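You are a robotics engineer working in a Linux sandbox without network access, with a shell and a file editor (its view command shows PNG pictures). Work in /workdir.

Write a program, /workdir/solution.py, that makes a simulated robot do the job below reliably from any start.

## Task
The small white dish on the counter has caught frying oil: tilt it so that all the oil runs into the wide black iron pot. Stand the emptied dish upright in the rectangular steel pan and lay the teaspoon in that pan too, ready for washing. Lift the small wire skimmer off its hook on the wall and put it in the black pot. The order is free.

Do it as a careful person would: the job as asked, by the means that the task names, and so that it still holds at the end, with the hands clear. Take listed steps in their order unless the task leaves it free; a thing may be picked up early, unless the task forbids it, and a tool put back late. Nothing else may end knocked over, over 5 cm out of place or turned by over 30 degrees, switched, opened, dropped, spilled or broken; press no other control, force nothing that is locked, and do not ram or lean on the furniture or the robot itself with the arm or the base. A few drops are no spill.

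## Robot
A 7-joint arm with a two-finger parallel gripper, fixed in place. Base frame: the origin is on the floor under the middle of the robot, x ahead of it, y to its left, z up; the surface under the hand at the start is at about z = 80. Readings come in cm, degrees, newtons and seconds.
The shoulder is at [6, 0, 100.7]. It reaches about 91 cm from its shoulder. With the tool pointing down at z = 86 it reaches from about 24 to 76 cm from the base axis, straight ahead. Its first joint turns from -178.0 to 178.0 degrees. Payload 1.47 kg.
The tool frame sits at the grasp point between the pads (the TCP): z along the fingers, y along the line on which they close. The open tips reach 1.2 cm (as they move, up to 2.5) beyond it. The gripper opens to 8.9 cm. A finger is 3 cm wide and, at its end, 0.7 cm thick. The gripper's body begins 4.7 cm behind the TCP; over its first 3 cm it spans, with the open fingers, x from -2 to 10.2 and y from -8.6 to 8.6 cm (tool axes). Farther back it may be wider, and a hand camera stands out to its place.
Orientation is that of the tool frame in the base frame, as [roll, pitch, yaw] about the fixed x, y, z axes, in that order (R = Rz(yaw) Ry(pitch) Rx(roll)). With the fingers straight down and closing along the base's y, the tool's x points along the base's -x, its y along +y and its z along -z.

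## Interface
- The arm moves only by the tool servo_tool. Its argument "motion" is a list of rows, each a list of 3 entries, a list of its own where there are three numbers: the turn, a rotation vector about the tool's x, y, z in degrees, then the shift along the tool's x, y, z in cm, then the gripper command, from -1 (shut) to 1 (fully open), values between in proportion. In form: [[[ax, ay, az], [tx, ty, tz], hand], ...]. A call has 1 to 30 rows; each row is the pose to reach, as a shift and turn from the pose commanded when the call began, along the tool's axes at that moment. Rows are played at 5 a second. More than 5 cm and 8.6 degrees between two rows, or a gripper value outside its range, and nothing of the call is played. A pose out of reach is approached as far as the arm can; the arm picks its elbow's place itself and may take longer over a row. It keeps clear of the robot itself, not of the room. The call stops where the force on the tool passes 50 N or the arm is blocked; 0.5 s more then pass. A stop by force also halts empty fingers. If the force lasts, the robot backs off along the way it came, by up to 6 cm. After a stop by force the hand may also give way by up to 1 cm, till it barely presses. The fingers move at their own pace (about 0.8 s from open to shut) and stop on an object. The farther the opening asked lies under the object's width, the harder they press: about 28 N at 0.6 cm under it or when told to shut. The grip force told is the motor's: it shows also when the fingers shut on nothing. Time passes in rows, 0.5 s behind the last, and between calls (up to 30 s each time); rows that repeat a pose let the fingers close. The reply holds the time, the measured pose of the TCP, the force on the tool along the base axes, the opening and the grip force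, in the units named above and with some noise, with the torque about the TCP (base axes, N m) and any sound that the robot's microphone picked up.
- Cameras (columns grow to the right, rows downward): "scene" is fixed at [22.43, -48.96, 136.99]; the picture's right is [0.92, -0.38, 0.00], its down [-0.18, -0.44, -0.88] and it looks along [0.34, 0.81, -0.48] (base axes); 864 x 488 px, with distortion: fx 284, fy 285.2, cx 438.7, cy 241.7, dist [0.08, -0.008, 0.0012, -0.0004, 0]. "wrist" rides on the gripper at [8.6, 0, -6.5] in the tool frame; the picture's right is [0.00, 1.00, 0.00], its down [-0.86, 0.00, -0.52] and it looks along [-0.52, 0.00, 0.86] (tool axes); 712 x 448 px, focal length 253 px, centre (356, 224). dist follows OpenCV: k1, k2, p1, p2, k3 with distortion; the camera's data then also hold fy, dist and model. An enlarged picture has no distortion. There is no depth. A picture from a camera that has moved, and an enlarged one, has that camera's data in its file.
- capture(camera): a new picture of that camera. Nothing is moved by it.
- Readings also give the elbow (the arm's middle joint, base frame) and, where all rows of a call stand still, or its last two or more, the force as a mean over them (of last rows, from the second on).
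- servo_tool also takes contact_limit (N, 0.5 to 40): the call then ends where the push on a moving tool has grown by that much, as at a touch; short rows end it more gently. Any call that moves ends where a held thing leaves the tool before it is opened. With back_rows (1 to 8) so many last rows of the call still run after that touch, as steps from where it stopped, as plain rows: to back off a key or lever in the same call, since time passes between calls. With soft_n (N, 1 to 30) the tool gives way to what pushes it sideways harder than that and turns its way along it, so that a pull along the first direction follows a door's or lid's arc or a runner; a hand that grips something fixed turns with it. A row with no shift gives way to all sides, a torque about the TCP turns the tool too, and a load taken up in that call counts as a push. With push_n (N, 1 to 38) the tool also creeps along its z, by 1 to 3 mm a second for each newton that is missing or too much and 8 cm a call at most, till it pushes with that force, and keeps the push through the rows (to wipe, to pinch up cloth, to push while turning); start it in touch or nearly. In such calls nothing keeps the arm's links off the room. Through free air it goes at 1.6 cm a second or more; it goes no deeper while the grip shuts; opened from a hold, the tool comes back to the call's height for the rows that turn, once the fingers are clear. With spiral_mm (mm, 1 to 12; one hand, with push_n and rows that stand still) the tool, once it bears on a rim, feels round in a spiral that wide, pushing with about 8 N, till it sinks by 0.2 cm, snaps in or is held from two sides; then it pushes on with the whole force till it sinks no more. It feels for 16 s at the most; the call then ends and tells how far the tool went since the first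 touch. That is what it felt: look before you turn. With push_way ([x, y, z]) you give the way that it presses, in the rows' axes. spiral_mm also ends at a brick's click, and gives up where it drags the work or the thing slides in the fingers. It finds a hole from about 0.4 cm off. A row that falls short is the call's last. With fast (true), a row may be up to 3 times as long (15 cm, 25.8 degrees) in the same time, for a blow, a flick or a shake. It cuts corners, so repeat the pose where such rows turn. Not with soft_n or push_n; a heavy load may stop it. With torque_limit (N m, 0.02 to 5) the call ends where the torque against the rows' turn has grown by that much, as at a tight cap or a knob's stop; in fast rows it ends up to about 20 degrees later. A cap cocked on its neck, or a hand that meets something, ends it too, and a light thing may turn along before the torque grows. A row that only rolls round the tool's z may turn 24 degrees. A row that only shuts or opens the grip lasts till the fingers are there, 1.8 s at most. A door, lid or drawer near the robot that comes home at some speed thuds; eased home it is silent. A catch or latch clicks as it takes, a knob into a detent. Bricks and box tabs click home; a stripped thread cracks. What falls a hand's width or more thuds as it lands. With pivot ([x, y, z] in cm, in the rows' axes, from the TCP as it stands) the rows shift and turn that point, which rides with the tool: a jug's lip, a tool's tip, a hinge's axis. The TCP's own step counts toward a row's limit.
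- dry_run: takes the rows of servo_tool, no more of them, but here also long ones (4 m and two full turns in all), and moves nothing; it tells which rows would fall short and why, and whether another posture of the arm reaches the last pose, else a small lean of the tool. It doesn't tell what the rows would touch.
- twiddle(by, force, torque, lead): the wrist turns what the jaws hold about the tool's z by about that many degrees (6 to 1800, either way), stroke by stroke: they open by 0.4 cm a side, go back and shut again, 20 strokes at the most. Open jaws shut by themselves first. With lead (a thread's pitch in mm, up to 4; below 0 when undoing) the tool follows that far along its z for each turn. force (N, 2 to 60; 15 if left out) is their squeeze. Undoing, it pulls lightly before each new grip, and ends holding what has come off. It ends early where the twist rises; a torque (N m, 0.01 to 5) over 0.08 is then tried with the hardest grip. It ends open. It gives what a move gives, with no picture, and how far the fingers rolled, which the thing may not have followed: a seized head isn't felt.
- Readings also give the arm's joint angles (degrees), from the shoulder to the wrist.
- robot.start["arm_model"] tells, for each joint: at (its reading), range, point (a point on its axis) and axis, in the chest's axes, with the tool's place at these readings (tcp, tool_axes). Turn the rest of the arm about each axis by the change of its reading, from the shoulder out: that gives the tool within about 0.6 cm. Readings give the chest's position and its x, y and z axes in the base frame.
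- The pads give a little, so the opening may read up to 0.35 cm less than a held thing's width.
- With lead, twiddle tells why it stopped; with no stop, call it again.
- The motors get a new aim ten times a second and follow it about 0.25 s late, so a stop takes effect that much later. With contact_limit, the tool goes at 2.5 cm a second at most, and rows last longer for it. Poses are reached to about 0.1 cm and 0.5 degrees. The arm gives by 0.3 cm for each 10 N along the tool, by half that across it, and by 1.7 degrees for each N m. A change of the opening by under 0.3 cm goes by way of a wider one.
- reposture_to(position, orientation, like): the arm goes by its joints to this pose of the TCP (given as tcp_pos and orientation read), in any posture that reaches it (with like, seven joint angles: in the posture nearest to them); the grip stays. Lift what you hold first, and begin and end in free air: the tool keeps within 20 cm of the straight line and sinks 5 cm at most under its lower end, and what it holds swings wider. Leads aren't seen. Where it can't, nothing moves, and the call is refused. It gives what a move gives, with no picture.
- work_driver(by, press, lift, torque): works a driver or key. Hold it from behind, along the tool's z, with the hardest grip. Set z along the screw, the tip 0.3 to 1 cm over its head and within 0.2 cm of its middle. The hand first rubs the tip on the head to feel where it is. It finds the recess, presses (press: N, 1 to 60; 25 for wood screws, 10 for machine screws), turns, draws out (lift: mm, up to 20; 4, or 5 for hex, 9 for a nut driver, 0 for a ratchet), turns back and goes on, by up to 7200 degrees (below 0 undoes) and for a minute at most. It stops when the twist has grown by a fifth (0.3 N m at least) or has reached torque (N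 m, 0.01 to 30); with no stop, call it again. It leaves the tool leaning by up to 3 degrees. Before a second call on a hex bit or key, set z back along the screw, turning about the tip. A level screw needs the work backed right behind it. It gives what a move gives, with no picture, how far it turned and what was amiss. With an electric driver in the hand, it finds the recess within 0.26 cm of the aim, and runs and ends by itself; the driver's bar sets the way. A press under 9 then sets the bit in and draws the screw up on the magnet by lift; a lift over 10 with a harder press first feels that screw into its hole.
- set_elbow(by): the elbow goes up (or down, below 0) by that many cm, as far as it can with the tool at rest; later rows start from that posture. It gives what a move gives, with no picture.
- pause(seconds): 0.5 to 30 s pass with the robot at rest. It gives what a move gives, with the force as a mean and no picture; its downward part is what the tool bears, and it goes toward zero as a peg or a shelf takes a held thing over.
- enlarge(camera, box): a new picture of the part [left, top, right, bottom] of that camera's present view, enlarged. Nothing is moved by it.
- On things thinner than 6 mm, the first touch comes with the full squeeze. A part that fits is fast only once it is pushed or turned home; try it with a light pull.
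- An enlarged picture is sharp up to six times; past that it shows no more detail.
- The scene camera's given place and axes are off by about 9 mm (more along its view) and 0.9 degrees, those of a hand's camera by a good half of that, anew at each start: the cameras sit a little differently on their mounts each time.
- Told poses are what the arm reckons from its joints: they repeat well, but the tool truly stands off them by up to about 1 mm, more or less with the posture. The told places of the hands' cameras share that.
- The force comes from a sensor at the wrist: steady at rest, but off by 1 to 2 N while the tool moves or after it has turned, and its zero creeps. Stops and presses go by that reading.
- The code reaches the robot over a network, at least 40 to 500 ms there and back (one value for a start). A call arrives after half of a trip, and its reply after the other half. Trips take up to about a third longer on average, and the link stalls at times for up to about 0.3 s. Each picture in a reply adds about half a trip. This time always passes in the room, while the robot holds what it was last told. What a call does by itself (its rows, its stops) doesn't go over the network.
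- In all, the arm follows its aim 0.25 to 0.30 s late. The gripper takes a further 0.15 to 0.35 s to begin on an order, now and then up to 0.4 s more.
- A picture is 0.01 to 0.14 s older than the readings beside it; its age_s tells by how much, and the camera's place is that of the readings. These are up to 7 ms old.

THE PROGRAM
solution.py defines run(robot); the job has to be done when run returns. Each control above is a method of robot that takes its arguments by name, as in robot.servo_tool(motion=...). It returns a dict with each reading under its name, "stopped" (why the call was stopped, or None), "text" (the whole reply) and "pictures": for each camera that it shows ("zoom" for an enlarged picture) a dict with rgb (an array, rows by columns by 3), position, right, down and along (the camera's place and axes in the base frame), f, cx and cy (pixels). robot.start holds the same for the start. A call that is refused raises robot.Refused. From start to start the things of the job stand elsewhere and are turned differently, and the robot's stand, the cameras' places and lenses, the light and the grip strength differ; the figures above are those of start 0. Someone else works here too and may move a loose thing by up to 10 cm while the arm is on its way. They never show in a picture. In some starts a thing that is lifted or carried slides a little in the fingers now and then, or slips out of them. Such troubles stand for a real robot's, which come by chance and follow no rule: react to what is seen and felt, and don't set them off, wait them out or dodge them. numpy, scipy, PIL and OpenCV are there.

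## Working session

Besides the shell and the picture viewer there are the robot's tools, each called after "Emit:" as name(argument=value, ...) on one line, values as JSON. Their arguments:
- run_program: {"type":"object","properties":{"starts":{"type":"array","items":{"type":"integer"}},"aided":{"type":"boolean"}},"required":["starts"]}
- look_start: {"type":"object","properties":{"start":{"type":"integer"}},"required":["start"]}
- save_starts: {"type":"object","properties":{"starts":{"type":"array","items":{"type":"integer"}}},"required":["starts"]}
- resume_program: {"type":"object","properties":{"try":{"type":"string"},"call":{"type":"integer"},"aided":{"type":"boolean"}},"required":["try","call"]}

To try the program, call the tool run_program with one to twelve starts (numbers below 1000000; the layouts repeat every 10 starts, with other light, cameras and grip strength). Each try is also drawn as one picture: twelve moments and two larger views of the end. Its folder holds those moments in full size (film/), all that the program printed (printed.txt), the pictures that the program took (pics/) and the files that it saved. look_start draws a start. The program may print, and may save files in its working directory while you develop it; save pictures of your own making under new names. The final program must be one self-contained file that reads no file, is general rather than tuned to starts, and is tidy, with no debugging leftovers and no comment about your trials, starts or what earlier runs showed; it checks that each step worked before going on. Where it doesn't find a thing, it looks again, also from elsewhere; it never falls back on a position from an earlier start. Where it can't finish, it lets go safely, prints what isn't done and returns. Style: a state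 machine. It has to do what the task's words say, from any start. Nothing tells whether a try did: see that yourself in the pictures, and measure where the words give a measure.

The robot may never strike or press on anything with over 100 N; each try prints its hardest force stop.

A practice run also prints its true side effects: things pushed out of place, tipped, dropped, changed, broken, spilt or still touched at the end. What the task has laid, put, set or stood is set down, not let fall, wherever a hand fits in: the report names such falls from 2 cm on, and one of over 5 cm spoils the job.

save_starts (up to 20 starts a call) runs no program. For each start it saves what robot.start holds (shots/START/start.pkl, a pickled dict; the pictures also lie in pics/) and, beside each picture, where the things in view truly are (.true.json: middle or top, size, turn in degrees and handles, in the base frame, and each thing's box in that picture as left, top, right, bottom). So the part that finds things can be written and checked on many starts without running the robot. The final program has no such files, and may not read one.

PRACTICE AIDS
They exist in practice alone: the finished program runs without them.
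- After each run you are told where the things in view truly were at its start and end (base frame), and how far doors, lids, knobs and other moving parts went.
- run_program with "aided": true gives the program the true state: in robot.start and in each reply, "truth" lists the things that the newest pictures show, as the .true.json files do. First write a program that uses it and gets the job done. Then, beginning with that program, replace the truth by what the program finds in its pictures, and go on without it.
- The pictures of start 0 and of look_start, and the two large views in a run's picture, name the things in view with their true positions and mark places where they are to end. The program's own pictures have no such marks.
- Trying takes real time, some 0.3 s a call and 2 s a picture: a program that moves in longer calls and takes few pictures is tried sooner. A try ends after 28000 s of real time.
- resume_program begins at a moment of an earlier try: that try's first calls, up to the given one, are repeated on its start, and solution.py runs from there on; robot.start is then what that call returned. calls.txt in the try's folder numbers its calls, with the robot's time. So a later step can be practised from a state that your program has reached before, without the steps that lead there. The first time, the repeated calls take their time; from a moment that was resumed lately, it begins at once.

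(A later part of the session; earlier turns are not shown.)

```bash
cd /workdir; ls; ls dev; wc -l dev/p*.py; ls runs | tail -15
```

```text
dev
pics
runs
shots
solution.py
start0
base.py
build.sh
cal.py
data.py
dbg.py
dishes.py
ed.py
ev.py
exp1.py
fake.py
final.py
fix0.npy
fixlk.pkl
fixsift.pkl
inj.py
kin.py
lg.sh
lib.py
mont.py
old
p1_head.py
p2_arm.py
p3_see.py
p4_models.py
p5_eyes.py
p6_job.py
scan.py
sh.py
st.py
t_det.py
t_tumble.py
  208 dev/p1_head.py
  305 dev/p2_arm.py
  205 dev/p3_see.py
   67 dev/p4_models.py
  150 dev/p5_eyes.py
  462 dev/p6_job.py
 1397 total
011_start45
011_start46
011_start47
011_start48
011_start49
012_start50
012_start51
012_start52
012_start53
012_start54
012_start55
012_start56
012_start57
012_start58
012_start59
```

```bash
cd /workdir; cat dev/p6_job.py
```

```text
# ---------------------------------------------------------------- the job

class State(enum.Enum):
    """Each state is carried out by the method of Job that has its name."""

    SURVEY = enum.auto()
    CHOOSE = enum.auto()
    FIND = enum.auto()
    PICK_DISH = enum.auto()
    POUR = enum.auto()
    PLACE_DISH = enum.auto()
    PICK_SPOON = enum.auto()
    PLACE_SPOON = enum.auto()
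    PICK_SKIMMER = enum.auto()
    UNHOOK_SKIMMER = enum.auto()
    PLACE_SKIMMER = enum.auto()
    INSPECT = enum.auto()
    RECOVER = enum.auto()
    PUT_ASIDE = enum.auto()
    LET_GO = enum.auto()
    FINISH = enum.auto()
    DONE = enum.auto()


DESTINATIONS = {"dish": "pan", "spoon": "pan", "skimmer": "pot"}
PICK_STATES = {"dish": State.PICK_DISH, "spoon": State.PICK_SPOON, "skimmer": State.PICK_SKIMMER}
ON_COUNTER = "pot", "pan", "dish", "spoon"
TRIES = 6

# Places of the camera from the shoulder, with the hand's heading and lean. They differ widely in
# their turn, which is what gauging the camera needs, and together they cover the counter.
OVERVIEWS = [((34, -8, 27), -75, 35), ((36, -3, 33), -25, 65), ((36, 4, 27), 25, 60), ((32, 9, 32), 75, 35),
             ((26, 12, 25), 40, 40), ((36, 0, 23), 0, 30)]


class Job:
    def __init__(self, robot):
        self.robot = robot
        self.arm, self.room = Arm(robot), Room()
        self.planner, self.eyes = Planner(self.arm, self.room), Eyes(self.arm, self.room)
        self.overviews = [self.eyes.view_of(robot.start)]
        self.subject = "survey"
        self.failures = collections.Counter()
        self.failed_state = None
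        self.way_out = []
        self.tried_poses = []
        self.hints = {}
        self.poured = False
        self.inspected = False

    def run(self):
        state = State.SURVEY
        while state is not State.DONE and self.failures[self.subject] < 2 * TRIES:
            try:
                state = getattr(self, state.name.lower())()
            except (StepFailed, self.robot.Refused) as trouble:
                self.note_trouble(state, trouble)
                state = State.RECOVER
        if self.arm.held:
            self.let_go()
        missing = [f"the {name} has not been set down in the {vessel}" for name, vessel in DESTINATIONS.items()
                   if not self.is_done(name)] + ([] if self.poured else ["the oil is not poured"])
        print("Not done: " + "; ".join(missing) if missing else "The job is done.")

    def note_trouble(self, state, trouble):
        print(f"{state.name}: {trouble}")
        self.failures[self.subject] += 1
        if state is not State.RECOVER:
            self.failed_state = state
        if isinstance(trouble, Slipped):
            self.hints[trouble.name] = self.room.lying_under(self.arm.pose)
            self.room.fallen.add(trouble.name)

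    def is_done(self, name):
        return self.room.holds(DESTINATIONS[name], name) and name not in self.room.fallen and (name != "dish" or self.poured)

    # ------------------------------------------------------------ states

    def survey(self):
        """Looks the counter over, gauges the camera, and finds the furniture and the things."""
        fresh = self.look_around((0, 30, -30)[self.failures["survey"] % 3])
        self.overviews = self.eyes.calibrate(self.overviews + fresh)
        self.eyes.find_kitchen(self.overviews)
        self.eyes.find_timer(self.overviews)
        for name in ON_COUNTER:
            score, pose = self.eyes.search(name, self.overviews[-len(fresh):])
            if not self.eyes.accept(name, score, pose):
                self.hints[name] = pose
        return State.CHOOSE

    def choose(self):
        for name in DESTINATIONS:
            if not self.is_done(name) and self.failures[name] < TRIES:
                self.subject, self.inspected = name, False
                return State.FIND
        self.subject = "end"
        return State.FINISH if self.inspected else State.INSPECT

    def find(self):
        self.go_home()
        for vessel in ("pot", "pan"):
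            if vessel not in self.room.places:
                self.look_at(vessel)
        if is_hanging(self.look_at(self.subject)):
            return State.UNHOOK_SKIMMER
        return State.CHOOSE if self.is_done(self.subject) else PICK_STATES[self.subject]

    def pick_dish(self):
        """Takes the dish across its rim, from outside, so that the fingers stay out of the oil."""
        dish = self.room.places["dish"]
        middle, skin, options = dish[:3] + (DISH_HEIGHT - 0.3) * UP, hand_skin(FULL_OPENING), []
        for (lean, cost), turn in itertools.product(((30, 0), (42, 0.1), (18, 0.3), (-20, 0.4), (-28, 0.4)), range(-170, 171, 10)):
            grasp = make_pose(middle, azimuth(middle) + turn, lean)
            entry = shifted(grasp, -2.5 * np.sign(lean) * direction(grasp[3]))
            options += self.planner.descents(cost, [shifted(entry, 4 * UP), entry, grasp], skin, ["dish"], enough=2)
        outer, above, entry, grasp = self.approach("take the dish", options, skin, ["dish"])
        across = direction(grasp[3] + 90)
        for pose in (entry, grasp):
            self.check_unmoved("dish")
            correction = across * (across @ (self.room.places["dish"] - dish)[:3])
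            if self.arm.feel(shifted(pose, correction)):
                raise StepFailed("the fingers met something beside the dish")
        self.check_unmoved("dish")
        self.arm.grip("dish", make_pose(dish[:3] + correction, grasp[3]))
        del self.room.places["dish"]
        self.arm.move(shifted(self.arm.pose, 2 * UP), above, outer, speed=6)
        self.way_out = []
        return State.PLACE_DISH if self.poured else State.POUR

    def pour(self):
        """Tilts the dish slowly about its lip, low over the middle of the pot, and lets it drain."""
        pot = self.look_at("pot")
        level = -self.arm.held_pose[4]
        side = np.sign(level)
        lip = from_pose(self.arm.held_pose, [side * DISH_RADIUS, 0, DISH_HEIGHT])
        skin, options = self.arm.skin, []
        for turn, height, most in itertools.product(range(-165, 166, 15), (9, 11, 13, 15), (105, 90)):
            heading = azimuth(pot) + turn
            target = pot[:3] + height * UP - 2 * side * direction(heading)
            route = [pose_putting(lip, target + max(2 - tilt / 22, 0) * UP, heading, level - side * tilt)
                     for tilt in range(0, most + 1, 15)]
            clear = self.room.clearance(route, skin)
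            if clear > 1.5:
                strain = self.planner.strain(route[0]) + self.planner.strain(route[-1])
                cost = height / 10 - most / 30 + abs(heading - self.arm.pose[3]) / 600 - min(clear, 3) / 5
                options.append((cost + strain, [shifted(route[0], 4 * UP), *route]))
        outer, *route = self.approach("pour", options)
        self.check_unmoved("pot")
        self.way_out = [route[0], outer]
        self.arm.move(*route[1:], turn_rate=18)
        self.arm.wait(6)
        self.arm.move(*route[::-1], outer)
        self.way_out = []
        if self.eyes.sees_oil(self.eyes.capture(), composed(self.arm.pose, self.arm.held_pose)):
            raise StepFailed("there is still oil in the dish")
        self.poured = True
        return State.PLACE_DISH

    def place_dish(self):
        self.look_at("pan")
        return self.set_down(self.dish_targets(), "pan")

    def pick_spoon(self):
        self.pick_up_lying("spoon", (0.3, -2, -4), self.spoon_targets())
        return State.PLACE_SPOON

    def place_spoon(self):
        self.look_at("pan")
        return self.set_down(self.spoon_targets(), "pan")

    def pick_skimmer(self):
        self.pick_up_lying("skimmer", (1.5, 3.5, 5.5), self.skimmer_targets())
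        return State.PLACE_SKIMMER

    def unhook_skimmer(self):
        """Takes the rod just above the basket, lifts the loop over the hook's tip and draws it off."""
        arm, skimmer = self.arm, self.room.places["skimmer"]
        heading, skin = azimuth(skimmer), hand_skin(4.4)
        self.go_home()
        lift, pull = 1.8 * UP, -4.5 * self.room.to_wall
        options = []
        for lean in (90, 98, 106):
            grasp = pose_putting(-UP, skimmer[:3] + UP, heading, lean)
            shifts = -19 * direction(heading), -7 * direction(heading), 0, lift, lift + pull
            options.append((lean / 100, [shifted(grasp, shift) for shift in shifts]))
        far, near, grasp, _, _ = self.approach("take the skimmer", options, skin, ["skimmer"])
        self.check_unmoved("skimmer")
        grasp = shifted(grasp, self.room.places["skimmer"][:3] - skimmer[:3])
        arm.set_opening(4.4)
        if arm.feel(grasp, force=5):
            raise StepFailed("the fingers met something beside the skimmer")
        arm.grip("skimmer", self.room.places["skimmer"])
        del self.room.places["skimmer"]
        for more in (0, 0.5, 1):
            arm.feel(shifted(grasp, lift + more * UP), force=5)
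            if not arm.feel(shifted(arm.pose, pull), force=4):
                break
        else:
            arm.feel(shifted(grasp, lift), force=5)
            arm.feel(grasp, force=5)
            arm.set_opening(4.4)
            raise StepFailed("the skimmer does not come off its hook")
        arm.move(make_pose(far[:3] - 4 * UP, heading, 45))
        self.way_out = []
        return State.PLACE_SKIMMER

    def place_skimmer(self):
        self.look_at("pot")
        return self.set_down(self.skimmer_targets(), "pot")

    def inspect(self):
        """A last look at all that should be done by now."""
        self.inspected = True
        self.go_home()
        for name, vessel in DESTINATIONS.items():
            if self.room.holds(vessel, name):
                self.look_at(name)
            if name == "dish" and self.room.holds(vessel, name):
                self.poured &= not self.eyes.sees_oil(self.eyes.capture(), self.room.places[name])
        return State.CHOOSE

    def recover(self):
        """Backs out into free air, and tries again or gives the thing up."""
        self.back_out()
        failures = self.failures[self.subject]
        if self.room.kitchen is None:
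            return State.SURVEY if failures < 3 else State.DONE
        if self.arm.held:
            self.arm.raise_elbow()
            return self.failed_state if failures < TRIES else State.PUT_ASIDE if failures < TRIES + 2 else State.LET_GO
        self.arm.set_opening(max(self.arm.opening, 2))
        if failures == TRIES // 2:
            self.room.places.pop(self.subject, None)  # it may have been mistaken for something else
        return State.CHOOSE

    def put_aside(self):
        """Gives the held thing up."""
        return self.set_down(self.free_spots(), None)

    def let_go(self):
        """The last resort: lowers the held thing on to what is below, and takes the hand away."""
        start = self.arm.pose
        with contextlib.suppress(StepFailed, self.robot.Refused):
            self.arm.feel(at_height(start, COUNTER_Z))
            self.arm.set_opening(self.arm.release_opening)
            self.arm.move(start, speed=6)
        return State.DONE if self.arm.held else State.CHOOSE

    def finish(self):
        self.go_home()
        return State.DONE

    # ------------------------------------------------------------ where things go, as lists of (cost, pose)

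    def dish_targets(self):
        """At one end of the pan, which leaves room for the spoon."""
        targets = []
        for along, heading, tilt in itertools.product((-6.4, -5.2, 5.2, 6.4), range(0, 360, 10), (0, -7, 7)):
            target = make_pose(from_pose(self.room.places["pan"], [along, 0, VESSEL_FLOOR]), heading, tilt)
            on_spoon = self.room.clearance([target], BODIES["dish"], ["pan"]) < 0
            targets.append((abs(tilt) / 10 - 0.4 * abs(along) + 3 * on_spoon, target))
        return targets

    def spoon_targets(self):
        """On the pan's floor, as far as can be from its walls and from the dish."""
        pan, floor, targets = self.room.places["pan"], PAN_HALF - 2.7, []
        dish = to_pose(pan, self.room.places["dish"][:3])[:2] if self.room.holds("pan", "dish") else (6.4, 0)
        spots = np.array(list(itertools.product(np.arange(-5, 5.1, 0.5), np.arange(-4, 4.1, 0.5), [VESSEL_FLOOR])))
        for turn in range(0, 360, 6):
            points = (from_pose(make_pose(np.zeros(3), turn), BODIES["spoon"]) + spots[:, None])[..., :2]
            from_dish = np.linalg.norm(points - dish, axis=2) - DISH_RADIUS
            margins = np.minimum(-box_distance(points, -floor, floor), from_dish).min(axis=1)
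            for index, roll in itertools.product(np.argsort(-margins)[:5], (0, -30, 30)):
                if margins[index] > -1:
                    target = make_pose(from_pose(pan, spots[index]), pan[3] + turn, 0, roll)
                    targets.append((abs(roll) / 20 - min(margins[index], 1.2), target))
        return targets

    def skimmer_targets(self):
        """Across the inside of the pot, basket down, so that both ends meet the sloping wall."""
        middle = self.room.places["pot"][:3] + 4.6 * UP
        return [(0, make_pose(middle + 0.8 * direction(heading), heading, 10)) for heading in range(0, 360, 15)]

    def free_spots(self):
        """On the counter, nearby and away from the other things."""
        targets = []
        for x, y, turn in itertools.product(range(-26, -5, 4), range(-24, 33, 4), range(0, 360, 45)):
            target = make_pose(from_pose(self.room.kitchen, [x, y, 0.5]), turn)
            clear = self.room.clearance([shifted(target, 2 * UP)], BODIES[self.arm.held])
            if clear > 1 and self.room.floor_under(target[:3]) == COUNTER_Z:
                targets.append((gap(target, self.arm.pose) / 50 - min(clear, 3), target))
        return targets

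    # ------------------------------------------------------------ moving

    def travel(self, *route):
        if self.arm.held == "dish" and not self.poured:
            self.arm.move(*route, speed=10, turn_rate=25)
        else:
            self.arm.move(*route)

    def go_home(self):
        self.travel(*self.planner.way_to(home_pose(self.room.kitchen[3]), self.arm.skin))
        self.arm.take_home_posture(self.room.kitchen[3])
        self.arm.set_opening(FULL_OPENING)

    def approach(self, purpose, options, skin=None, ignore=()):
        """Chooses a route, rather one not tried before, goes as far as its second pose, and returns the route."""
        options = [(cost + 0.5 * sum(steps_between(route[-1], pose, 2, 25) < 1 for pose in self.tried_poses), route)
                   for cost, route in options]
        way, route = self.planner.choose(purpose, options, skin, ignore)
        self.tried_poses.append(route[-1])
        self.way_out = [route[1], route[0]]
        self.travel(*way, route[1])
        return route

    def back_out(self):
        way, self.way_out = self.way_out, []
        self.arm.move(*[pose for pose in way if gap(pose, way[-1]) <= gap(self.arm.pose, way[-1])], speed=6)

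    # ------------------------------------------------------------ looking

    def look_around(self, heading):
        self.arm.take_home_posture(heading)
        views = []
        for place, turn, lean in OVERVIEWS:
            self.arm.move(pose_putting(CAMERA_IN_HAND, from_pose(make_pose(SHOULDER, heading), place), heading + turn, lean))
            views.append(self.eyes.capture())
        return views

    def view_from_above(self, target, distance, earlier):
        """A view of the target from about that far, clear of fingers and load, from another side than the earlier views."""
        arm, skin, options = self.arm, self.arm.skin, []
        leans = [-arm.held_pose[4]] if arm.held == "dish" else [15, 25, 40]
        for lean, turn, farther in itertools.product(leans, range(-165, 166, 15), (0, 4, 10)):
            heading = azimuth(target) + turn
            ray = -axes_of(make_pose(target[:3], heading, lean - 11))[:, 2]
            camera = target[:3] - (distance + farther) * ray
            pose = pose_putting(CAMERA_IN_HAND, camera, heading, lean)
            glare = max(-ray @ self.room.to_wall, 0)
            sight = to_pose(self.room.kitchen, np.linspace(target[:3], camera, 20))
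            hidden = max(4 - box_distance(sight, *FIXTURES["shelf"]).min(), 0)
            repeated = sum(max(1 - gap(ray, unit(target[:3] - view.origin)) / 0.4, 0) for view in earlier)
            if pose[2] > TRAVEL_HEIGHTS[0] and self.room.clearance([pose], skin) > 2.5:
                cost = self.planner.strain(pose) + abs(heading - arm.pose[3]) / 300 + lean / 200 + farther / 10
                options.append((cost + 2 * glare + hidden / 2 + 3 * repeated, [pose]))
        self.travel(*self.planner.choose("get a view", options)[0])
        return self.eyes.capture()

    def view_of_wall(self, sideways):
        heading = self.room.kitchen[3]
        reach = to_pose(make_pose(SHOULDER, heading), from_pose(self.room.kitchen, [SHELF_DEPTH, 0, 0]))[0]
        camera = from_pose(make_pose(SHOULDER, heading), [reach - 38, sideways, 36])
        options = [(lean / 100, [pose_putting(CAMERA_IN_HAND, camera, azimuth(camera), lean)]) for lean in (100, 110)]
        self.travel(*self.planner.choose("see the wall", options)[0])
        return self.eyes.capture()

    def look_near(self, name, guess):
        """Whether a fresh view confirms the guess, or two views agree on another place nearby."""
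        views, needed = [], 2 if name in self.room.fallen else 1
        while guess is not None and not is_hanging(guess) and len(views) < 3 + needed:
            distance = 27 if self.arm.held and not views else 29 if name in ("dish", "spoon") else 38
            views.append(self.view_from_above(guess, distance, views))
            self.eyes.review(views[-1], [other for other in ON_COUNTER if other != name])
            score, pose = self.eyes.locate(name, views[-2:] if self.eyes.may_be_askew(name) else views[-1:], guess)
            confirmed = gap(pose, guess) < 2 and len(views) >= needed
            if self.eyes.accept(name, 1.2 * score if confirmed else score, pose):
                if confirmed:
                    return True
                guess = pose
        self.room.places.pop(name, None)
        return False

    def look_along_wall(self):
        self.go_home()
        return any(self.eyes.accept("skimmer", *self.eyes.search_wall([self.view_of_wall(sideways)])) for sideways in (0, 10, -10))

    def look_everywhere(self, name):
        self.room.fallen.add(name)
        views = []
        for x, y in ((-20, -12), (-22, 22), (4, 14), (2, -14)):
            views.append(self.view_from_above(from_pose(self.room.kitchen, [x, y, 0]), 42, []))
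            self.eyes.review(views[-1], ON_COUNTER)
        return self.look_near(name, self.eyes.search(name, views)[1])

    def look_at(self, name):
        """Finds the thing afresh and returns its place: first near where it should be, then everywhere."""
        if not (self.look_near(name, self.hints.pop(name, self.room.places.get(name)))
                or (name == "skimmer" and self.look_along_wall()) or self.look_everywhere(name)):
            raise StepFailed(f"the {name} is nowhere to be seen")
        return self.room.places[name]

    def check_unmoved(self, *names):
        """Looks from where the hand is, and fails if one of these things has been moved."""
        view = self.eyes.capture()
        for name in names:
            if self.eyes.misses(name, view):
                raise StepFailed(f"the {name} is not where it was")

    # ------------------------------------------------------------ taking and leaving

    def pick_up_lying(self, name, spots, targets):
        """Takes a thing at one of these spots along its handle, if possible so that the hand will fit at a target."""
        arm, places, opening = self.arm, self.room.places, 3.0
        skin, releasing, options = hand_skin(opening), hand_skin(2.1), []
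        tilts = (0, 0), (20, 0), (-20, 0), (40, 0), (0, 18), (0, -18)
        for along, depth, turn, (lean, roll) in itertools.product(spots, (1.5, 0.3), (0, 180), tilts):
            spot = from_pose(places[name], [along, 0, 0])
            grasp = untwisted(pose_putting(-1.8 * UP, spot, places[name][3] + turn, lean, roll))
            tips = max(self.room.floor_under(spot), spot[2] - depth)
            grasp[2] += tips - from_pose(grasp, skin)[:, 2].min()
            hold = relative(places[name], grasp)
            fits = any(self.room.clearance([composed(target, hold)], releasing, [name]) > 0.4 for _, target in targets)
            cost = abs(lean) / 40 + abs(roll) / 15 + abs(along - spots[0]) / 5 - depth / 2 - 3 * fits
            options += self.planner.descents(cost, [shifted(grasp, 5 * UP), shifted(grasp, 0.6 * UP)], skin, [name], enough=1.4)
        arm.set_opening(opening)
        hold = relative(places[name], self.approach(f"take the {name}", options, skin, [name])[-1])
        for height in (1.4, 0):
            self.check_unmoved(name)
            if arm.feel(shifted(wound_like(composed(places[name], hold), arm.pose[3]), height * UP)):
                raise StepFailed(f"the fingers met something above the {name}")
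        self.check_unmoved(name)
        if arm.feel(shifted(arm.pose, -1.2 * UP), speed=1, force=2.5):
            arm.move(shifted(arm.pose, 0.2 * UP))
        arm.grip(name, places[name])
        del places[name]
        self.back_out()

    def set_down(self, targets, vessel):
        """Lowers the held thing at the best of the (cost, pose) targets till it touches, and lets go."""
        arm, name, opening = self.arm, self.arm.held, self.arm.release_opening
        skin, options = hand_skin(opening), []
        for cost, target in targets:
            pose = arm.pose_setting(target)
            options += self.planner.descents(cost, [shifted(pose, 6.5 * UP), pose], skin, (), enough=1.2)
        pose = self.approach(f"set the {name} down", options, skin)[-1]
        landmarks = [other for other in self.room.places if other == vessel or (other == "dish" and self.room.holds(vessel, other))]
        # A thing that has slid in the fingers touches early with one end; another lean makes up for that.
        for lean in (0, 10, -10, 20, -20):
            self.check_unmoved(*landmarks)
            above, nearly, below = (pose + [0, 0, height, 0, lean, 0] for height in (6.5, 1.5, -2))
            if lean:
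                arm.feel(above, force=6)
            if not arm.feel(nearly):
                break
        else:
            raise StepFailed(f"the {name} met something before it was down")
        self.check_unmoved(*landmarks)
        if not arm.feel(below, speed=1.2, force=2.5):
            raise StepFailed(f"nothing bears the {name}")
        self.hints[name] = composed(arm.pose, arm.held_pose)
        self.room.fallen.discard(name)
        arm.set_opening(opening)
        self.back_out()
        self.look_at(name)
        if vessel and not self.room.holds(vessel, name):
            raise StepFailed(f"the {name} has not come to rest in the {vessel}")
        return State.CHOOSE


def run(robot):
    Job(robot).run()
```

```bash
cd /workdir; cat dev/p1_head.py dev/p2_arm.py
```

```text
"""Kitchen job: pour the dish's oil into the pot, put dish and teaspoon in the steel pan,
and move the wire skimmer from its hook into the pot.

Lengths are in cm and angles in degrees, in the base frame unless said otherwise.
A pose is [x, y, z, heading, lean, roll]: the heading is the compass direction of its own x axis,
the lean raises that axis, and the roll turns about it. A thing's own z points up from its foot.
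The hand's own x points to its camera's side and its z back along the fingers.
"""
import collections
import contextlib
import dataclasses
import enum
import functools
import itertools

import cv2
import numpy as np
from scipy.optimize import least_squares, minimize
from scipy.spatial.transform import Rotation

COUNTER_Z = 80.0
TRAVEL_HEIGHTS = COUNTER_Z + np.array([15, 19, 24, 32])
UP = np.array([0.0, 0.0, 1.0])
SHOULDER = np.array([6.0, 0.0, 100.7])

FULL_OPENING = 8.9
HAND_TO_TOOL = np.array([1.0, -1.0, -1.0])
CAMERA_IN_HAND = np.array([8.6, 0.0, 6.4])
WRIST_IN_HAND = np.array([0.0, 0.0, 24.7])

DISH_RADIUS, DISH_HEIGHT = 4.25, 3.0
POT_RADIUS, POT_HEIGHT = 14.0, 9.6
TIMER_RADIUS, TIMER_HEIGHT = 3.2, 6.3
VESSEL_FLOOR = 0.4
PAN_HALF, PAN_CORNER, PAN_FLANGE, PAN_HEIGHT = np.array([13.25, 8.1]), 3.5, 1.5, 3.9
SHELF_DEPTH, SHELF_LENGTH, SHELF_HEIGHT = 26.2, 58.4, 17.0
COUNTER_FRONT, COUNTER_END = -36.0, -31.2


class StepFailed(Exception):
    """A step did not work out; the state machine decides what to do next."""


class Slipped(StepFailed):
    """The held thing has left the fingers."""

    def __init__(self, name):
        super().__init__(f"the {name} has slipped out of the fingers")
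        self.name = name


# ---------------------------------------------------------------- geometry

def unit(vectors):
    return vectors / (np.linalg.norm(vectors, axis=-1, keepdims=True) + 1e-12)


def direction(angle):
    return np.array([np.cos(np.radians(angle)), np.sin(np.radians(angle)), 0.0])


def bearing(vector):
    return np.degrees(np.arctan2(vector[1], vector[0]))


def wrapped(angle):
    return (angle + 180) % 360 - 180


def azimuth(point):
    return bearing(point[:3] - SHOULDER)


def make_pose(position, heading=0.0, lean=0.0, roll=0.0):
    return np.array([*position, heading, lean, roll], float)


def home_pose(heading):
    return make_pose(SHOULDER + 32 * direction(heading) + 21 * UP, heading)


def is_hanging(pose):
    return pose[4] == 90


def shifted(pose, shift):
    return make_pose(pose[:3] + shift, *pose[3:])


def at_height(pose, z):
    return shifted(pose, (z - pose[2]) * UP)


def axes_of(pose):
    (ch, cl, cr), (sh, sl, sr) = np.cos(np.radians(pose[3:])), np.sin(np.radians(pose[3:]))
    return np.array([[ch * cl, -sh, -ch * sl], [sh * cl, ch, -sh * sl], [sl, 0, cl]]) @ [[1, 0, 0], [0, cr, -sr], [0, sr, cr]]


def from_pose(pose, points):
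    return np.asarray(points, float) @ axes_of(pose).T + pose[:3]


def to_pose(pose, points):
    return (np.asarray(points, float) - pose[:3]) @ axes_of(pose)


def pose_of(position, axes):
    return make_pose(position, bearing(axes[:, 0]), bearing([np.hypot(*axes[:2, 0]), axes[2, 0]]), bearing(axes[2, :0:-1]))


def composed(frame, pose):
    return pose_of(from_pose(frame, pose[:3]), axes_of(frame) @ axes_of(pose))


def relative(frame, pose):
    return pose_of(to_pose(frame, pose[:3]), axes_of(frame).T @ axes_of(pose))


def wound_like(pose, heading):
    """The same pose, with its heading within half a turn of this one."""
    return make_pose(pose[:3], heading + wrapped(pose[3] - heading), *pose[4:])


def untwisted(pose):
    """The same pose of the hand, with its heading in the winding that the wrist can take there."""
    return wound_like(pose, azimuth(pose))


def pose_putting(own_point, target, *angles):
    """The pose with these angles which brings one of its own points to the target."""
    pose = make_pose(target, *angles)
    return shifted(pose, -axes_of(pose) @ own_point)


def gap(first, second):
    return np.linalg.norm(first[:3] - second[:3])


def steps_between(start, end, shift, turn):
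    heading, lean, roll = np.abs(end[3:] - start[3:])
    return max(gap(start, end) / shift, np.hypot(heading + roll, lean) / turn)


def subdivided(route, shift, turn):
    """The poses after the route's first one, in steps of at most that shift and turn."""
    poses = []
    for start, end in itertools.pairwise(route):
        count = int(np.ceil(steps_between(start, end, shift, turn)))
        poses += list(np.linspace(start, end, count + 1)[1:])
    return poses or [route[-1]]


def box_distance(points, low, high):
    """Signed distance of points from a box, in any number of dimensions."""
    outside = np.maximum(np.asarray(low) - points, points - np.asarray(high))
    return np.linalg.norm(np.maximum(outside, 0), axis=-1) + np.minimum(outside.max(axis=-1), 0)


def wall_distance(radial, height, inner_foot, inner_top, outer, top):
    """Signed distance from a vessel's wall, given in its cross-section, with a sloping inner face."""
    slope = np.arctan2(inner_top - inner_foot, top)
    inner = (inner_foot - radial) * np.cos(slope) + height * np.sin(slope)
    return np.maximum(inner, box_distance(np.stack([radial, height], -1), [inner_foot, -5], [outer, top]))


def segment_distance(points, start, end):
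    share = np.clip((points - start) @ (end - start) / np.sum((end - start) ** 2), 0, 1)
    return np.linalg.norm(points - start - share[:, None] * (end - start), axis=1)


def circle(radius, count, sweep=360):
    return np.array([radius * direction(angle) for angle in np.linspace(0, sweep, count + 1)])


def block(near, far, spacing=1.3):
    """Points on the skin of a tapered block between two rectangles (x0, x1, y0, y1, z)."""
    near, far = np.array(near, float), np.array(far, float)
    spans = max(near[1] - near[0], far[1] - far[0]), max(near[3] - near[2], far[3] - far[2]), np.abs(far - near).max()
    grid = np.array(list(itertools.product(*(np.linspace(0, 1, int(span / spacing) + 2) for span in spans))))
    u, v, w = grid[((grid == 0) | (grid == 1)).any(axis=1)].T
    x0, x1, y0, y1, z = (near + w[:, None] * (far - near)).T
    return np.column_stack([x0 + u * (x1 - x0), y0 + v * (y1 - y0), z])


def tip_reach(opening):
    """How far the finger tips stand beyond the TCP."""
    return np.interp(opening, [0, 2.2, 4.4, 6.7, 8.0, 8.9], [2.4, 2.45, 2.3, 1.87, 1.48, 1.15])


def finger_skins(opening):
    """Points on each of the two fingers, in the hand's frame."""
    pad, tip = opening / 2, -tip_reach(opening)
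    finger = np.vstack([block((-1.5, 1.5, pad, pad + 0.7, tip), (-1.5, 1.5, pad, pad + 1.4, tip + 1.2)),
                        block((-1.5, 1.5, pad, pad + 1.4, tip + 2.2), (-1.5, 1.5, pad, pad + 1.4, tip + 4.2)),
                        block((-1.3, 1.3, pad, pad + 2.0, tip + 5.0), (-1, 1, pad, pad + 4.2, tip + 8.2))])
    return [finger, finger * [1, -1, 1]]


def hand_skin(opening):
    """Points on fingers, body and camera of the hand, in its own frame."""
    return np.vstack([*finger_skins(opening),
                      block((-2.2, 2.2, -5.2, 5.2, 5.2), (-3.8, 3.8, -4.6, 4.6, 15.5), 2),
                      block((-3.8, 3.8, -4.2, 4.2, 17), (-3.8, 3.8, -4.2, 4.2, 24), 2.6),
                      block((-6, -3, -1.7, 1.7, 8.3), (-6, -3, -1.7, 1.7, 12.7)),
                      block((9.9, 10.2, -1.3, 1.3, 6.2), (7.3, 11.1, -1.3, 1.3, 8.2)),
                      block((7.3, 11.1, -1.3, 1.3, 8.5), (3, 4.2, -0.7, 0.7, 13.2))])


# ---------------------------------------------------------------- the arm

class Kinematics:
    """The arm's joints, to foresee the postures it takes along a route."""

    def __init__(self, start):
        model, chest = start["arm_model"], np.array(start["chest position"])
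        self.reference = np.array(model["at"])
        self.low, self.high = np.array(model["range"]).T
        self.points = np.array(model["point"]) + chest
        self.axes = unit(np.array(model["axis"]))
        self.tcp = np.array(model["tcp"]) + chest
        self.hand = np.array(model["tool_axes"]).T * HAND_TO_TOOL

    def forward(self, joints):
        """TCP, the hand's axes, and each joint's point and axis."""
        turns = Rotation.from_rotvec(self.axes * (joints - self.reference)[:, None], degrees=True).as_matrix()
        rotation, shift, points, axes = np.eye(3), np.zeros(3), [], []
        for point, axis, turn in zip(self.points, self.axes, turns):
            points.append(rotation @ point + shift)
            axes.append(rotation @ axis)
            shift = shift + rotation @ (point - turn @ point)
            rotation = rotation @ turn
        return rotation @ self.tcp + shift, rotation @ self.hand, np.array(points), np.array(axes)

    def solve(self, joints, pose, rounds=12):
        """The joints that reach the pose with the least change, or None."""
        wanted = axes_of(pose)
        for _ in range(rounds):
            tcp, hand, points, axes = self.forward(joints)
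            error = np.r_[(pose[:3] - tcp) / 30, Rotation.from_matrix(wanted @ hand.T).as_rotvec()]
            if np.linalg.norm(error) < 0.003:
                return joints
            jacobian = np.vstack([np.cross(axes, tcp - points).T / 30, axes.T])
            step = np.degrees(jacobian.T @ np.linalg.solve(jacobian @ jacobian.T + 1e-4 * np.eye(6), error))
            joints = joints + step * min(1, 12 / np.abs(step).max())
        return None

    def slack(self, joints):
        """Degrees left to the nearest end of a joint."""
        return min((joints - self.low).min(), (self.high - joints).min())


class Arm:
    """Moves the hand along routes of poses and knows what it holds."""

    def __init__(self, robot):
        self.robot, self.reading = robot, robot.start
        self.pose = pose_of(self.reading["tcp_pos"], self.tool_axes * HAND_TO_TOOL)
        self.opening = FULL_OPENING
        self.held, self.held_pose, self.held_width = None, None, None

    @property
    def joints(self):
        return np.array(self.reading["joint angles"])

    @property
    def width(self):
        return self.reading["gripper_width"]

    @property
    def release_opening(self):
        return min(self.width + 1.4, FULL_OPENING)

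    @property
    def tool_axes(self):
        return Rotation.from_euler("xyz", self.reading["orientation"], degrees=True).as_matrix()

    @property
    def load(self):
        """Points on the held thing in the hand's frame, as a list of no or one array."""
        return [from_pose(self.held_pose, BODIES[self.held])] if self.held else []

    @property
    def skin(self):
        return np.vstack([hand_skin(self.width), *self.load])

    def pose_setting(self, target):
        """The pose of the hand which gives the held thing this pose."""
        return untwisted(composed(target, relative(self.held_pose, np.zeros(6))))

    def row(self, turn, shift):
        return [list(map(float, turn)), list(map(float, shift)), 2 * self.opening / FULL_OPENING - 1]

    def rows(self, poses):
        axes, rows, turn = self.tool_axes, [], np.zeros(3)
        for pose in poses:
            before, turn = turn, Rotation.from_matrix(axes.T @ axes_of(pose) * HAND_TO_TOOL).as_rotvec(degrees=True)
            if np.linalg.norm(turn - before) > 180:
                turn = turn - 360 * unit(turn)
            rows.append(self.row(turn, (pose[:3] - self.reading["tcp_pos"]) @ axes))
        return rows

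    def can_follow(self, route):
        sketches = (subdivided([self.pose, *route], step, step) for step in itertools.count(4, 2))
        rows = self.rows(next(poses for poses in sketches if len(poses) <= 30))
        return "would fall short" not in self.robot.dry_run(motion=rows)

    def measured_pose(self, way):
        """The hand's pose by the readings, with its angles as near as can be to those of a pose on this way."""
        tcp, axes = np.array(self.reading["tcp_pos"]), self.tool_axes * HAND_TO_TOOL
        near = min(way, key=lambda pose: gap(pose, tcp) + 50 * np.linalg.norm(axes_of(pose) - axes))[3:]
        fit = least_squares(lambda angles: np.append(axes_of(make_pose(tcp, *angles)) - axes, (angles - near) / 500), near)
        return make_pose(tcp, *fit.x)

    def note(self, reading):
        self.reading = reading
        if self.held and (self.width < self.held_width / 3 or "left the tool" in (reading["stopped"] or "")):
            lost, self.held = self.held, None
            raise Slipped(lost)

    def take_home_posture(self, heading):
        """Elbow up and wrist in the middle of its range. The hand has to be empty and high in free air."""
        home = home_pose(heading)
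        self.note(self.robot.reposture_to(position=home[:3].tolist(), orientation=[180, 0, float(heading)],
                                          like=[float(heading), -22, 0, 96, 0, 106, 0]))
        self.pose = untwisted(self.measured_pose([self.pose, home]))
        if steps_between(self.pose, home, 0.5, 2) > 1:
            raise StepFailed("the arm did not reach its home posture")

    def raise_elbow(self):
        """Brings the joints back from their ends, with the hand at rest."""
        with contextlib.suppress(self.robot.Refused):
            self.note(self.robot.set_elbow(by=20))

    def play(self, poses, **options):
        """One call. Returns whether it ran to its end."""
        self.reading = self.robot.servo_tool(motion=self.rows(poses), **options)
        finished = not self.reading["stopped"] and "out of reach" not in self.reading["text"]
        self.pose = poses[-1] if finished else self.measured_pose(subdivided([self.pose, *poses], 1, 1))
        self.note(self.reading)
        return finished

    def move(self, *route, speed=18.0, turn_rate=38.0):
        """Follows the route, easing in and out, at up to that many cm and degrees a second."""
        route = np.array([self.pose, *route])
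        lengths = [steps_between(a, b, speed / 5, turn_rate / 5) + 1e-6 for a, b in itertools.pairwise(route)]
        marks = np.r_[0, np.cumsum(lengths)]
        calls = int(np.ceil(marks[-1] / 26))
        for call in range(calls):
            count = int(np.ceil(marks[-1] / calls)) + 3
            pace = np.minimum(np.minimum(np.arange(count) + 1, count - np.arange(count)), 4)
            times = (call + np.cumsum(pace) / pace.sum()) * marks[-1] / calls
            if not self.play(np.column_stack([np.interp(times, marks, part) for part in route.T])):
                raise StepFailed(f"a move was cut short ({self.reading['stopped'] or 'out of reach'})")

    def feel(self, pose, speed=2.5, force=3.0):
        """Goes straight to the pose but stops at a touch. Returns whether there was one."""
        poses = subdivided([self.pose, pose], speed / 5, 2)
        return not all(self.play(poses[first:first + 30], contact_limit=force) for first in range(0, len(poses), 30))

    def wait(self, seconds):
        self.note(self.robot.pause(seconds=seconds))

    def set_opening(self, opening):
        self.held = None
        if opening != self.opening:
            self.opening = opening
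            self.note(self.robot.servo_tool(motion=[self.row(np.zeros(3), np.zeros(3))]))

    def grip(self, name, place):
        """Shuts the fingers on the thing at that place, and checks the width at which they stop."""
        opening, (least, most) = self.opening, GRIP_WIDTHS[name]
        self.set_opening(0.0)
        width = self.width
        if not least <= width <= most:
            self.set_opening(opening)
            raise StepFailed(f"the fingers shut to {width} cm, which is no good hold on the {name}")
        self.held, self.held_pose, self.held_width = name, relative(self.pose, place), width


# ---------------------------------------------------------------- keeping clear

class Room:
    """Where the kitchen's furniture and the loose things were last seen."""

    def __init__(self):
        self.kitchen = None
        self.places = {}
        self.fallen = set()  # things that may lie anyhow, and have not been set down properly

    @property
    def to_wall(self):
        return direction(self.kitchen[3])

    def outside(self, vessel, points):
        """How far points lie outside the rim of the pot or the pan, seen from above."""
        flat = to_pose(self.places[vessel], points)[..., :2]
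        if vessel == "pot":
            return np.linalg.norm(flat, axis=-1) - POT_RADIUS
        return box_distance(flat, PAN_CORNER - PAN_HALF, PAN_HALF - PAN_CORNER) - PAN_CORNER

    def holds(self, vessel, name):
        if vessel not in self.places or name not in self.places:
            return False
        points = from_pose(self.places[name], BODIES[name])
        rim = COUNTER_Z + (POT_HEIGHT if vessel == "pot" else PAN_HEIGHT)
        return self.outside(vessel, points).max() < 0 and points[:, 2].mean() < rim

    def floor_under(self, point):
        if box_distance(to_pose(self.kitchen, point), (0, 0, SHELF_HEIGHT - 1), (99, SHELF_LENGTH, 99)) < 0:
            return COUNTER_Z + SHELF_HEIGHT
        return COUNTER_Z + VESSEL_FLOOR * any(self.outside(vessel, point) < 0 for vessel in {"pot", "pan"} & set(self.places))

    def lying_under(self, pose):
        return make_pose([*pose[:2], self.floor_under(pose[:3])], pose[3])

    def distances_from(self, name, points):
        local = to_pose(self.places[name], points)
        if name == "pot":
            return wall_distance(self.outside(name, points), local[:, 2], -3.5, -0.5, 0, POT_HEIGHT)
        if name == "pan":
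            return wall_distance(self.outside(name, points), local[:, 2], -2.6, -PAN_FLANGE, 0, PAN_HEIGHT)
        if name in ("spoon", "skimmer"):
            return box_distance(local, BODIES[name].min(axis=0), BODIES[name].max(axis=0))
        top = (DISH_RADIUS, DISH_HEIGHT) if name == "dish" else (TIMER_RADIUS, TIMER_HEIGHT)
        return box_distance(np.column_stack([np.hypot(local[:, 0], local[:, 1]), local[:, 2]]), (-9, -5), top)

    def distances(self, points, ignore=()):
        """Each point's distance from the nearest obstacle. Finger tips may come close to the counter."""
        local = to_pose(self.kitchen, points)
        low, high = local.min(axis=0) - 10, local.max(axis=0) + 10
        found = [box_distance(local, *box) for box in FIXTURES.values() if (box[0] < high).all() and (low < box[1]).all()]
        found += [self.distances_from(name, points) for name in self.places if name not in ignore]
        return np.min([local[:, 2] + 1.5, *found], axis=0)

    def clearance(self, poses, skin, ignore=()):
        return self.distances(np.vstack([from_pose(pose, skin) for pose in poses]), ignore).min()


class Planner:
    """Picks routes that the arm can follow without touching anything."""

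    def __init__(self, arm, room):
        self.arm, self.room, self.kinematics = arm, room, Kinematics(arm.robot.start)

    @staticmethod
    def strain(pose):
        """A small cost for poses that twist the wrist far or fold or stretch the arm."""
        twist = abs(pose[3] - azimuth(pose))
        wrist = gap(from_pose(pose, WRIST_IN_HAND), SHOULDER)
        return twist / 900 + max(twist - 120, 0) / 100 + max(30 - wrist, wrist - 64, 0) / 6

    def descents(self, cost, route, skin, ignore, enough):
        """Options to enter the route from above or, to get under the shelf, from the room's side."""
        inner = self.room.clearance([route[0], *subdivided(route, 3, 9)], skin, ignore)
        for back in (0, 6, 12) if inner > 0.2 else ():
            outer = shifted(route[0], back * (0.3 * UP - self.room.to_wall))
            clear = min(inner, self.room.clearance(subdivided([route[0], outer, shifted(outer, 9 * UP)], 3, 9), skin, ignore))
            yield cost + self.strain(route[-1]) - min(clear, enough) + back / 100, [outer, *route]
            if clear >= min(inner, enough):
                break

    def way_to(self, pose, skin, ignore=()):
        """Up to the lowest travel height that is clear, across, and down to the pose."""
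        start = self.arm.pose
        for height in TRAVEL_HEIGHTS:
            across = [at_height(start, max(start[2], height)), at_height(pose, max(pose[2], height))]
            if self.room.clearance([across[0], *subdivided(across, 3, 9)], skin, ignore) > 2.4:
                break
        return [*across, pose]

    def touches(self, route, skin, ignore):
        margin = min(0.2, self.room.clearance([self.arm.pose], skin, ignore) - 0.1)
        return self.room.clearance(subdivided(route, 2, 5), skin, ignore) < margin

    def effort(self, route):
        """A cost for swinging joints fast or near their ends; endless where the arm's links can't follow."""
        joints, skin = self.arm.joints, self.arm.skin[::4]
        least_slack = min(6, self.kinematics.slack(joints) - 0.5)
        effort = 0.0
        for pose in subdivided([self.arm.pose, *route], 2.5, 7):
            before, joints = joints, self.kinematics.solve(joints, pose)
            if joints is None or self.kinematics.slack(joints) < least_slack:
                return np.inf
            elbow, wrist = self.kinematics.forward(joints)[2][3:5]
            hand = from_pose(pose, skin)
            if (self.room.distances(np.vstack([np.linspace(elbow, wrist, 8), from_pose(pose, WRIST_IN_HAND)])).min() < 8
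                    or segment_distance(hand, SHOULDER - 30 * UP, SHOULDER).min() < 9
                    or segment_distance(hand, SHOULDER, elbow).min() < 9):
                return np.inf
            effort = max(effort, (np.abs(joints - before).max() - 14) / 30, (20 - self.kinematics.slack(joints)) / 30)
        return effort

    def choose(self, purpose, options, skin=None, ignore=()):
        """Of (cost, route) options, the cheapest that works: the way to its start, and the route.

        The skin is what has to stay clear along the route itself, if that is not the hand as it is now.
        """
        travelling = self.arm.skin
        rated = []
        for cost, route in sorted(options, key=lambda option: option[0])[:120]:
            if len(rated) >= 12 or sum(total < cost for total, _, _ in rated) >= 3:
                break
            way = self.way_to(route[0], travelling, ignore)
            if not (self.touches([self.arm.pose, *way], travelling, ignore)
                    or self.touches(route, travelling if skin is None else skin, ignore)):
                total = cost + self.effort([*way, *route])
                rated += [(total, way, route)] if total < np.inf else []
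        for _, way, route in sorted(rated, key=lambda option: option[0]):
            if self.arm.can_follow([*way, *route]):
                return way, route
        raise StepFailed(f"there is no clear way to {purpose}")
```

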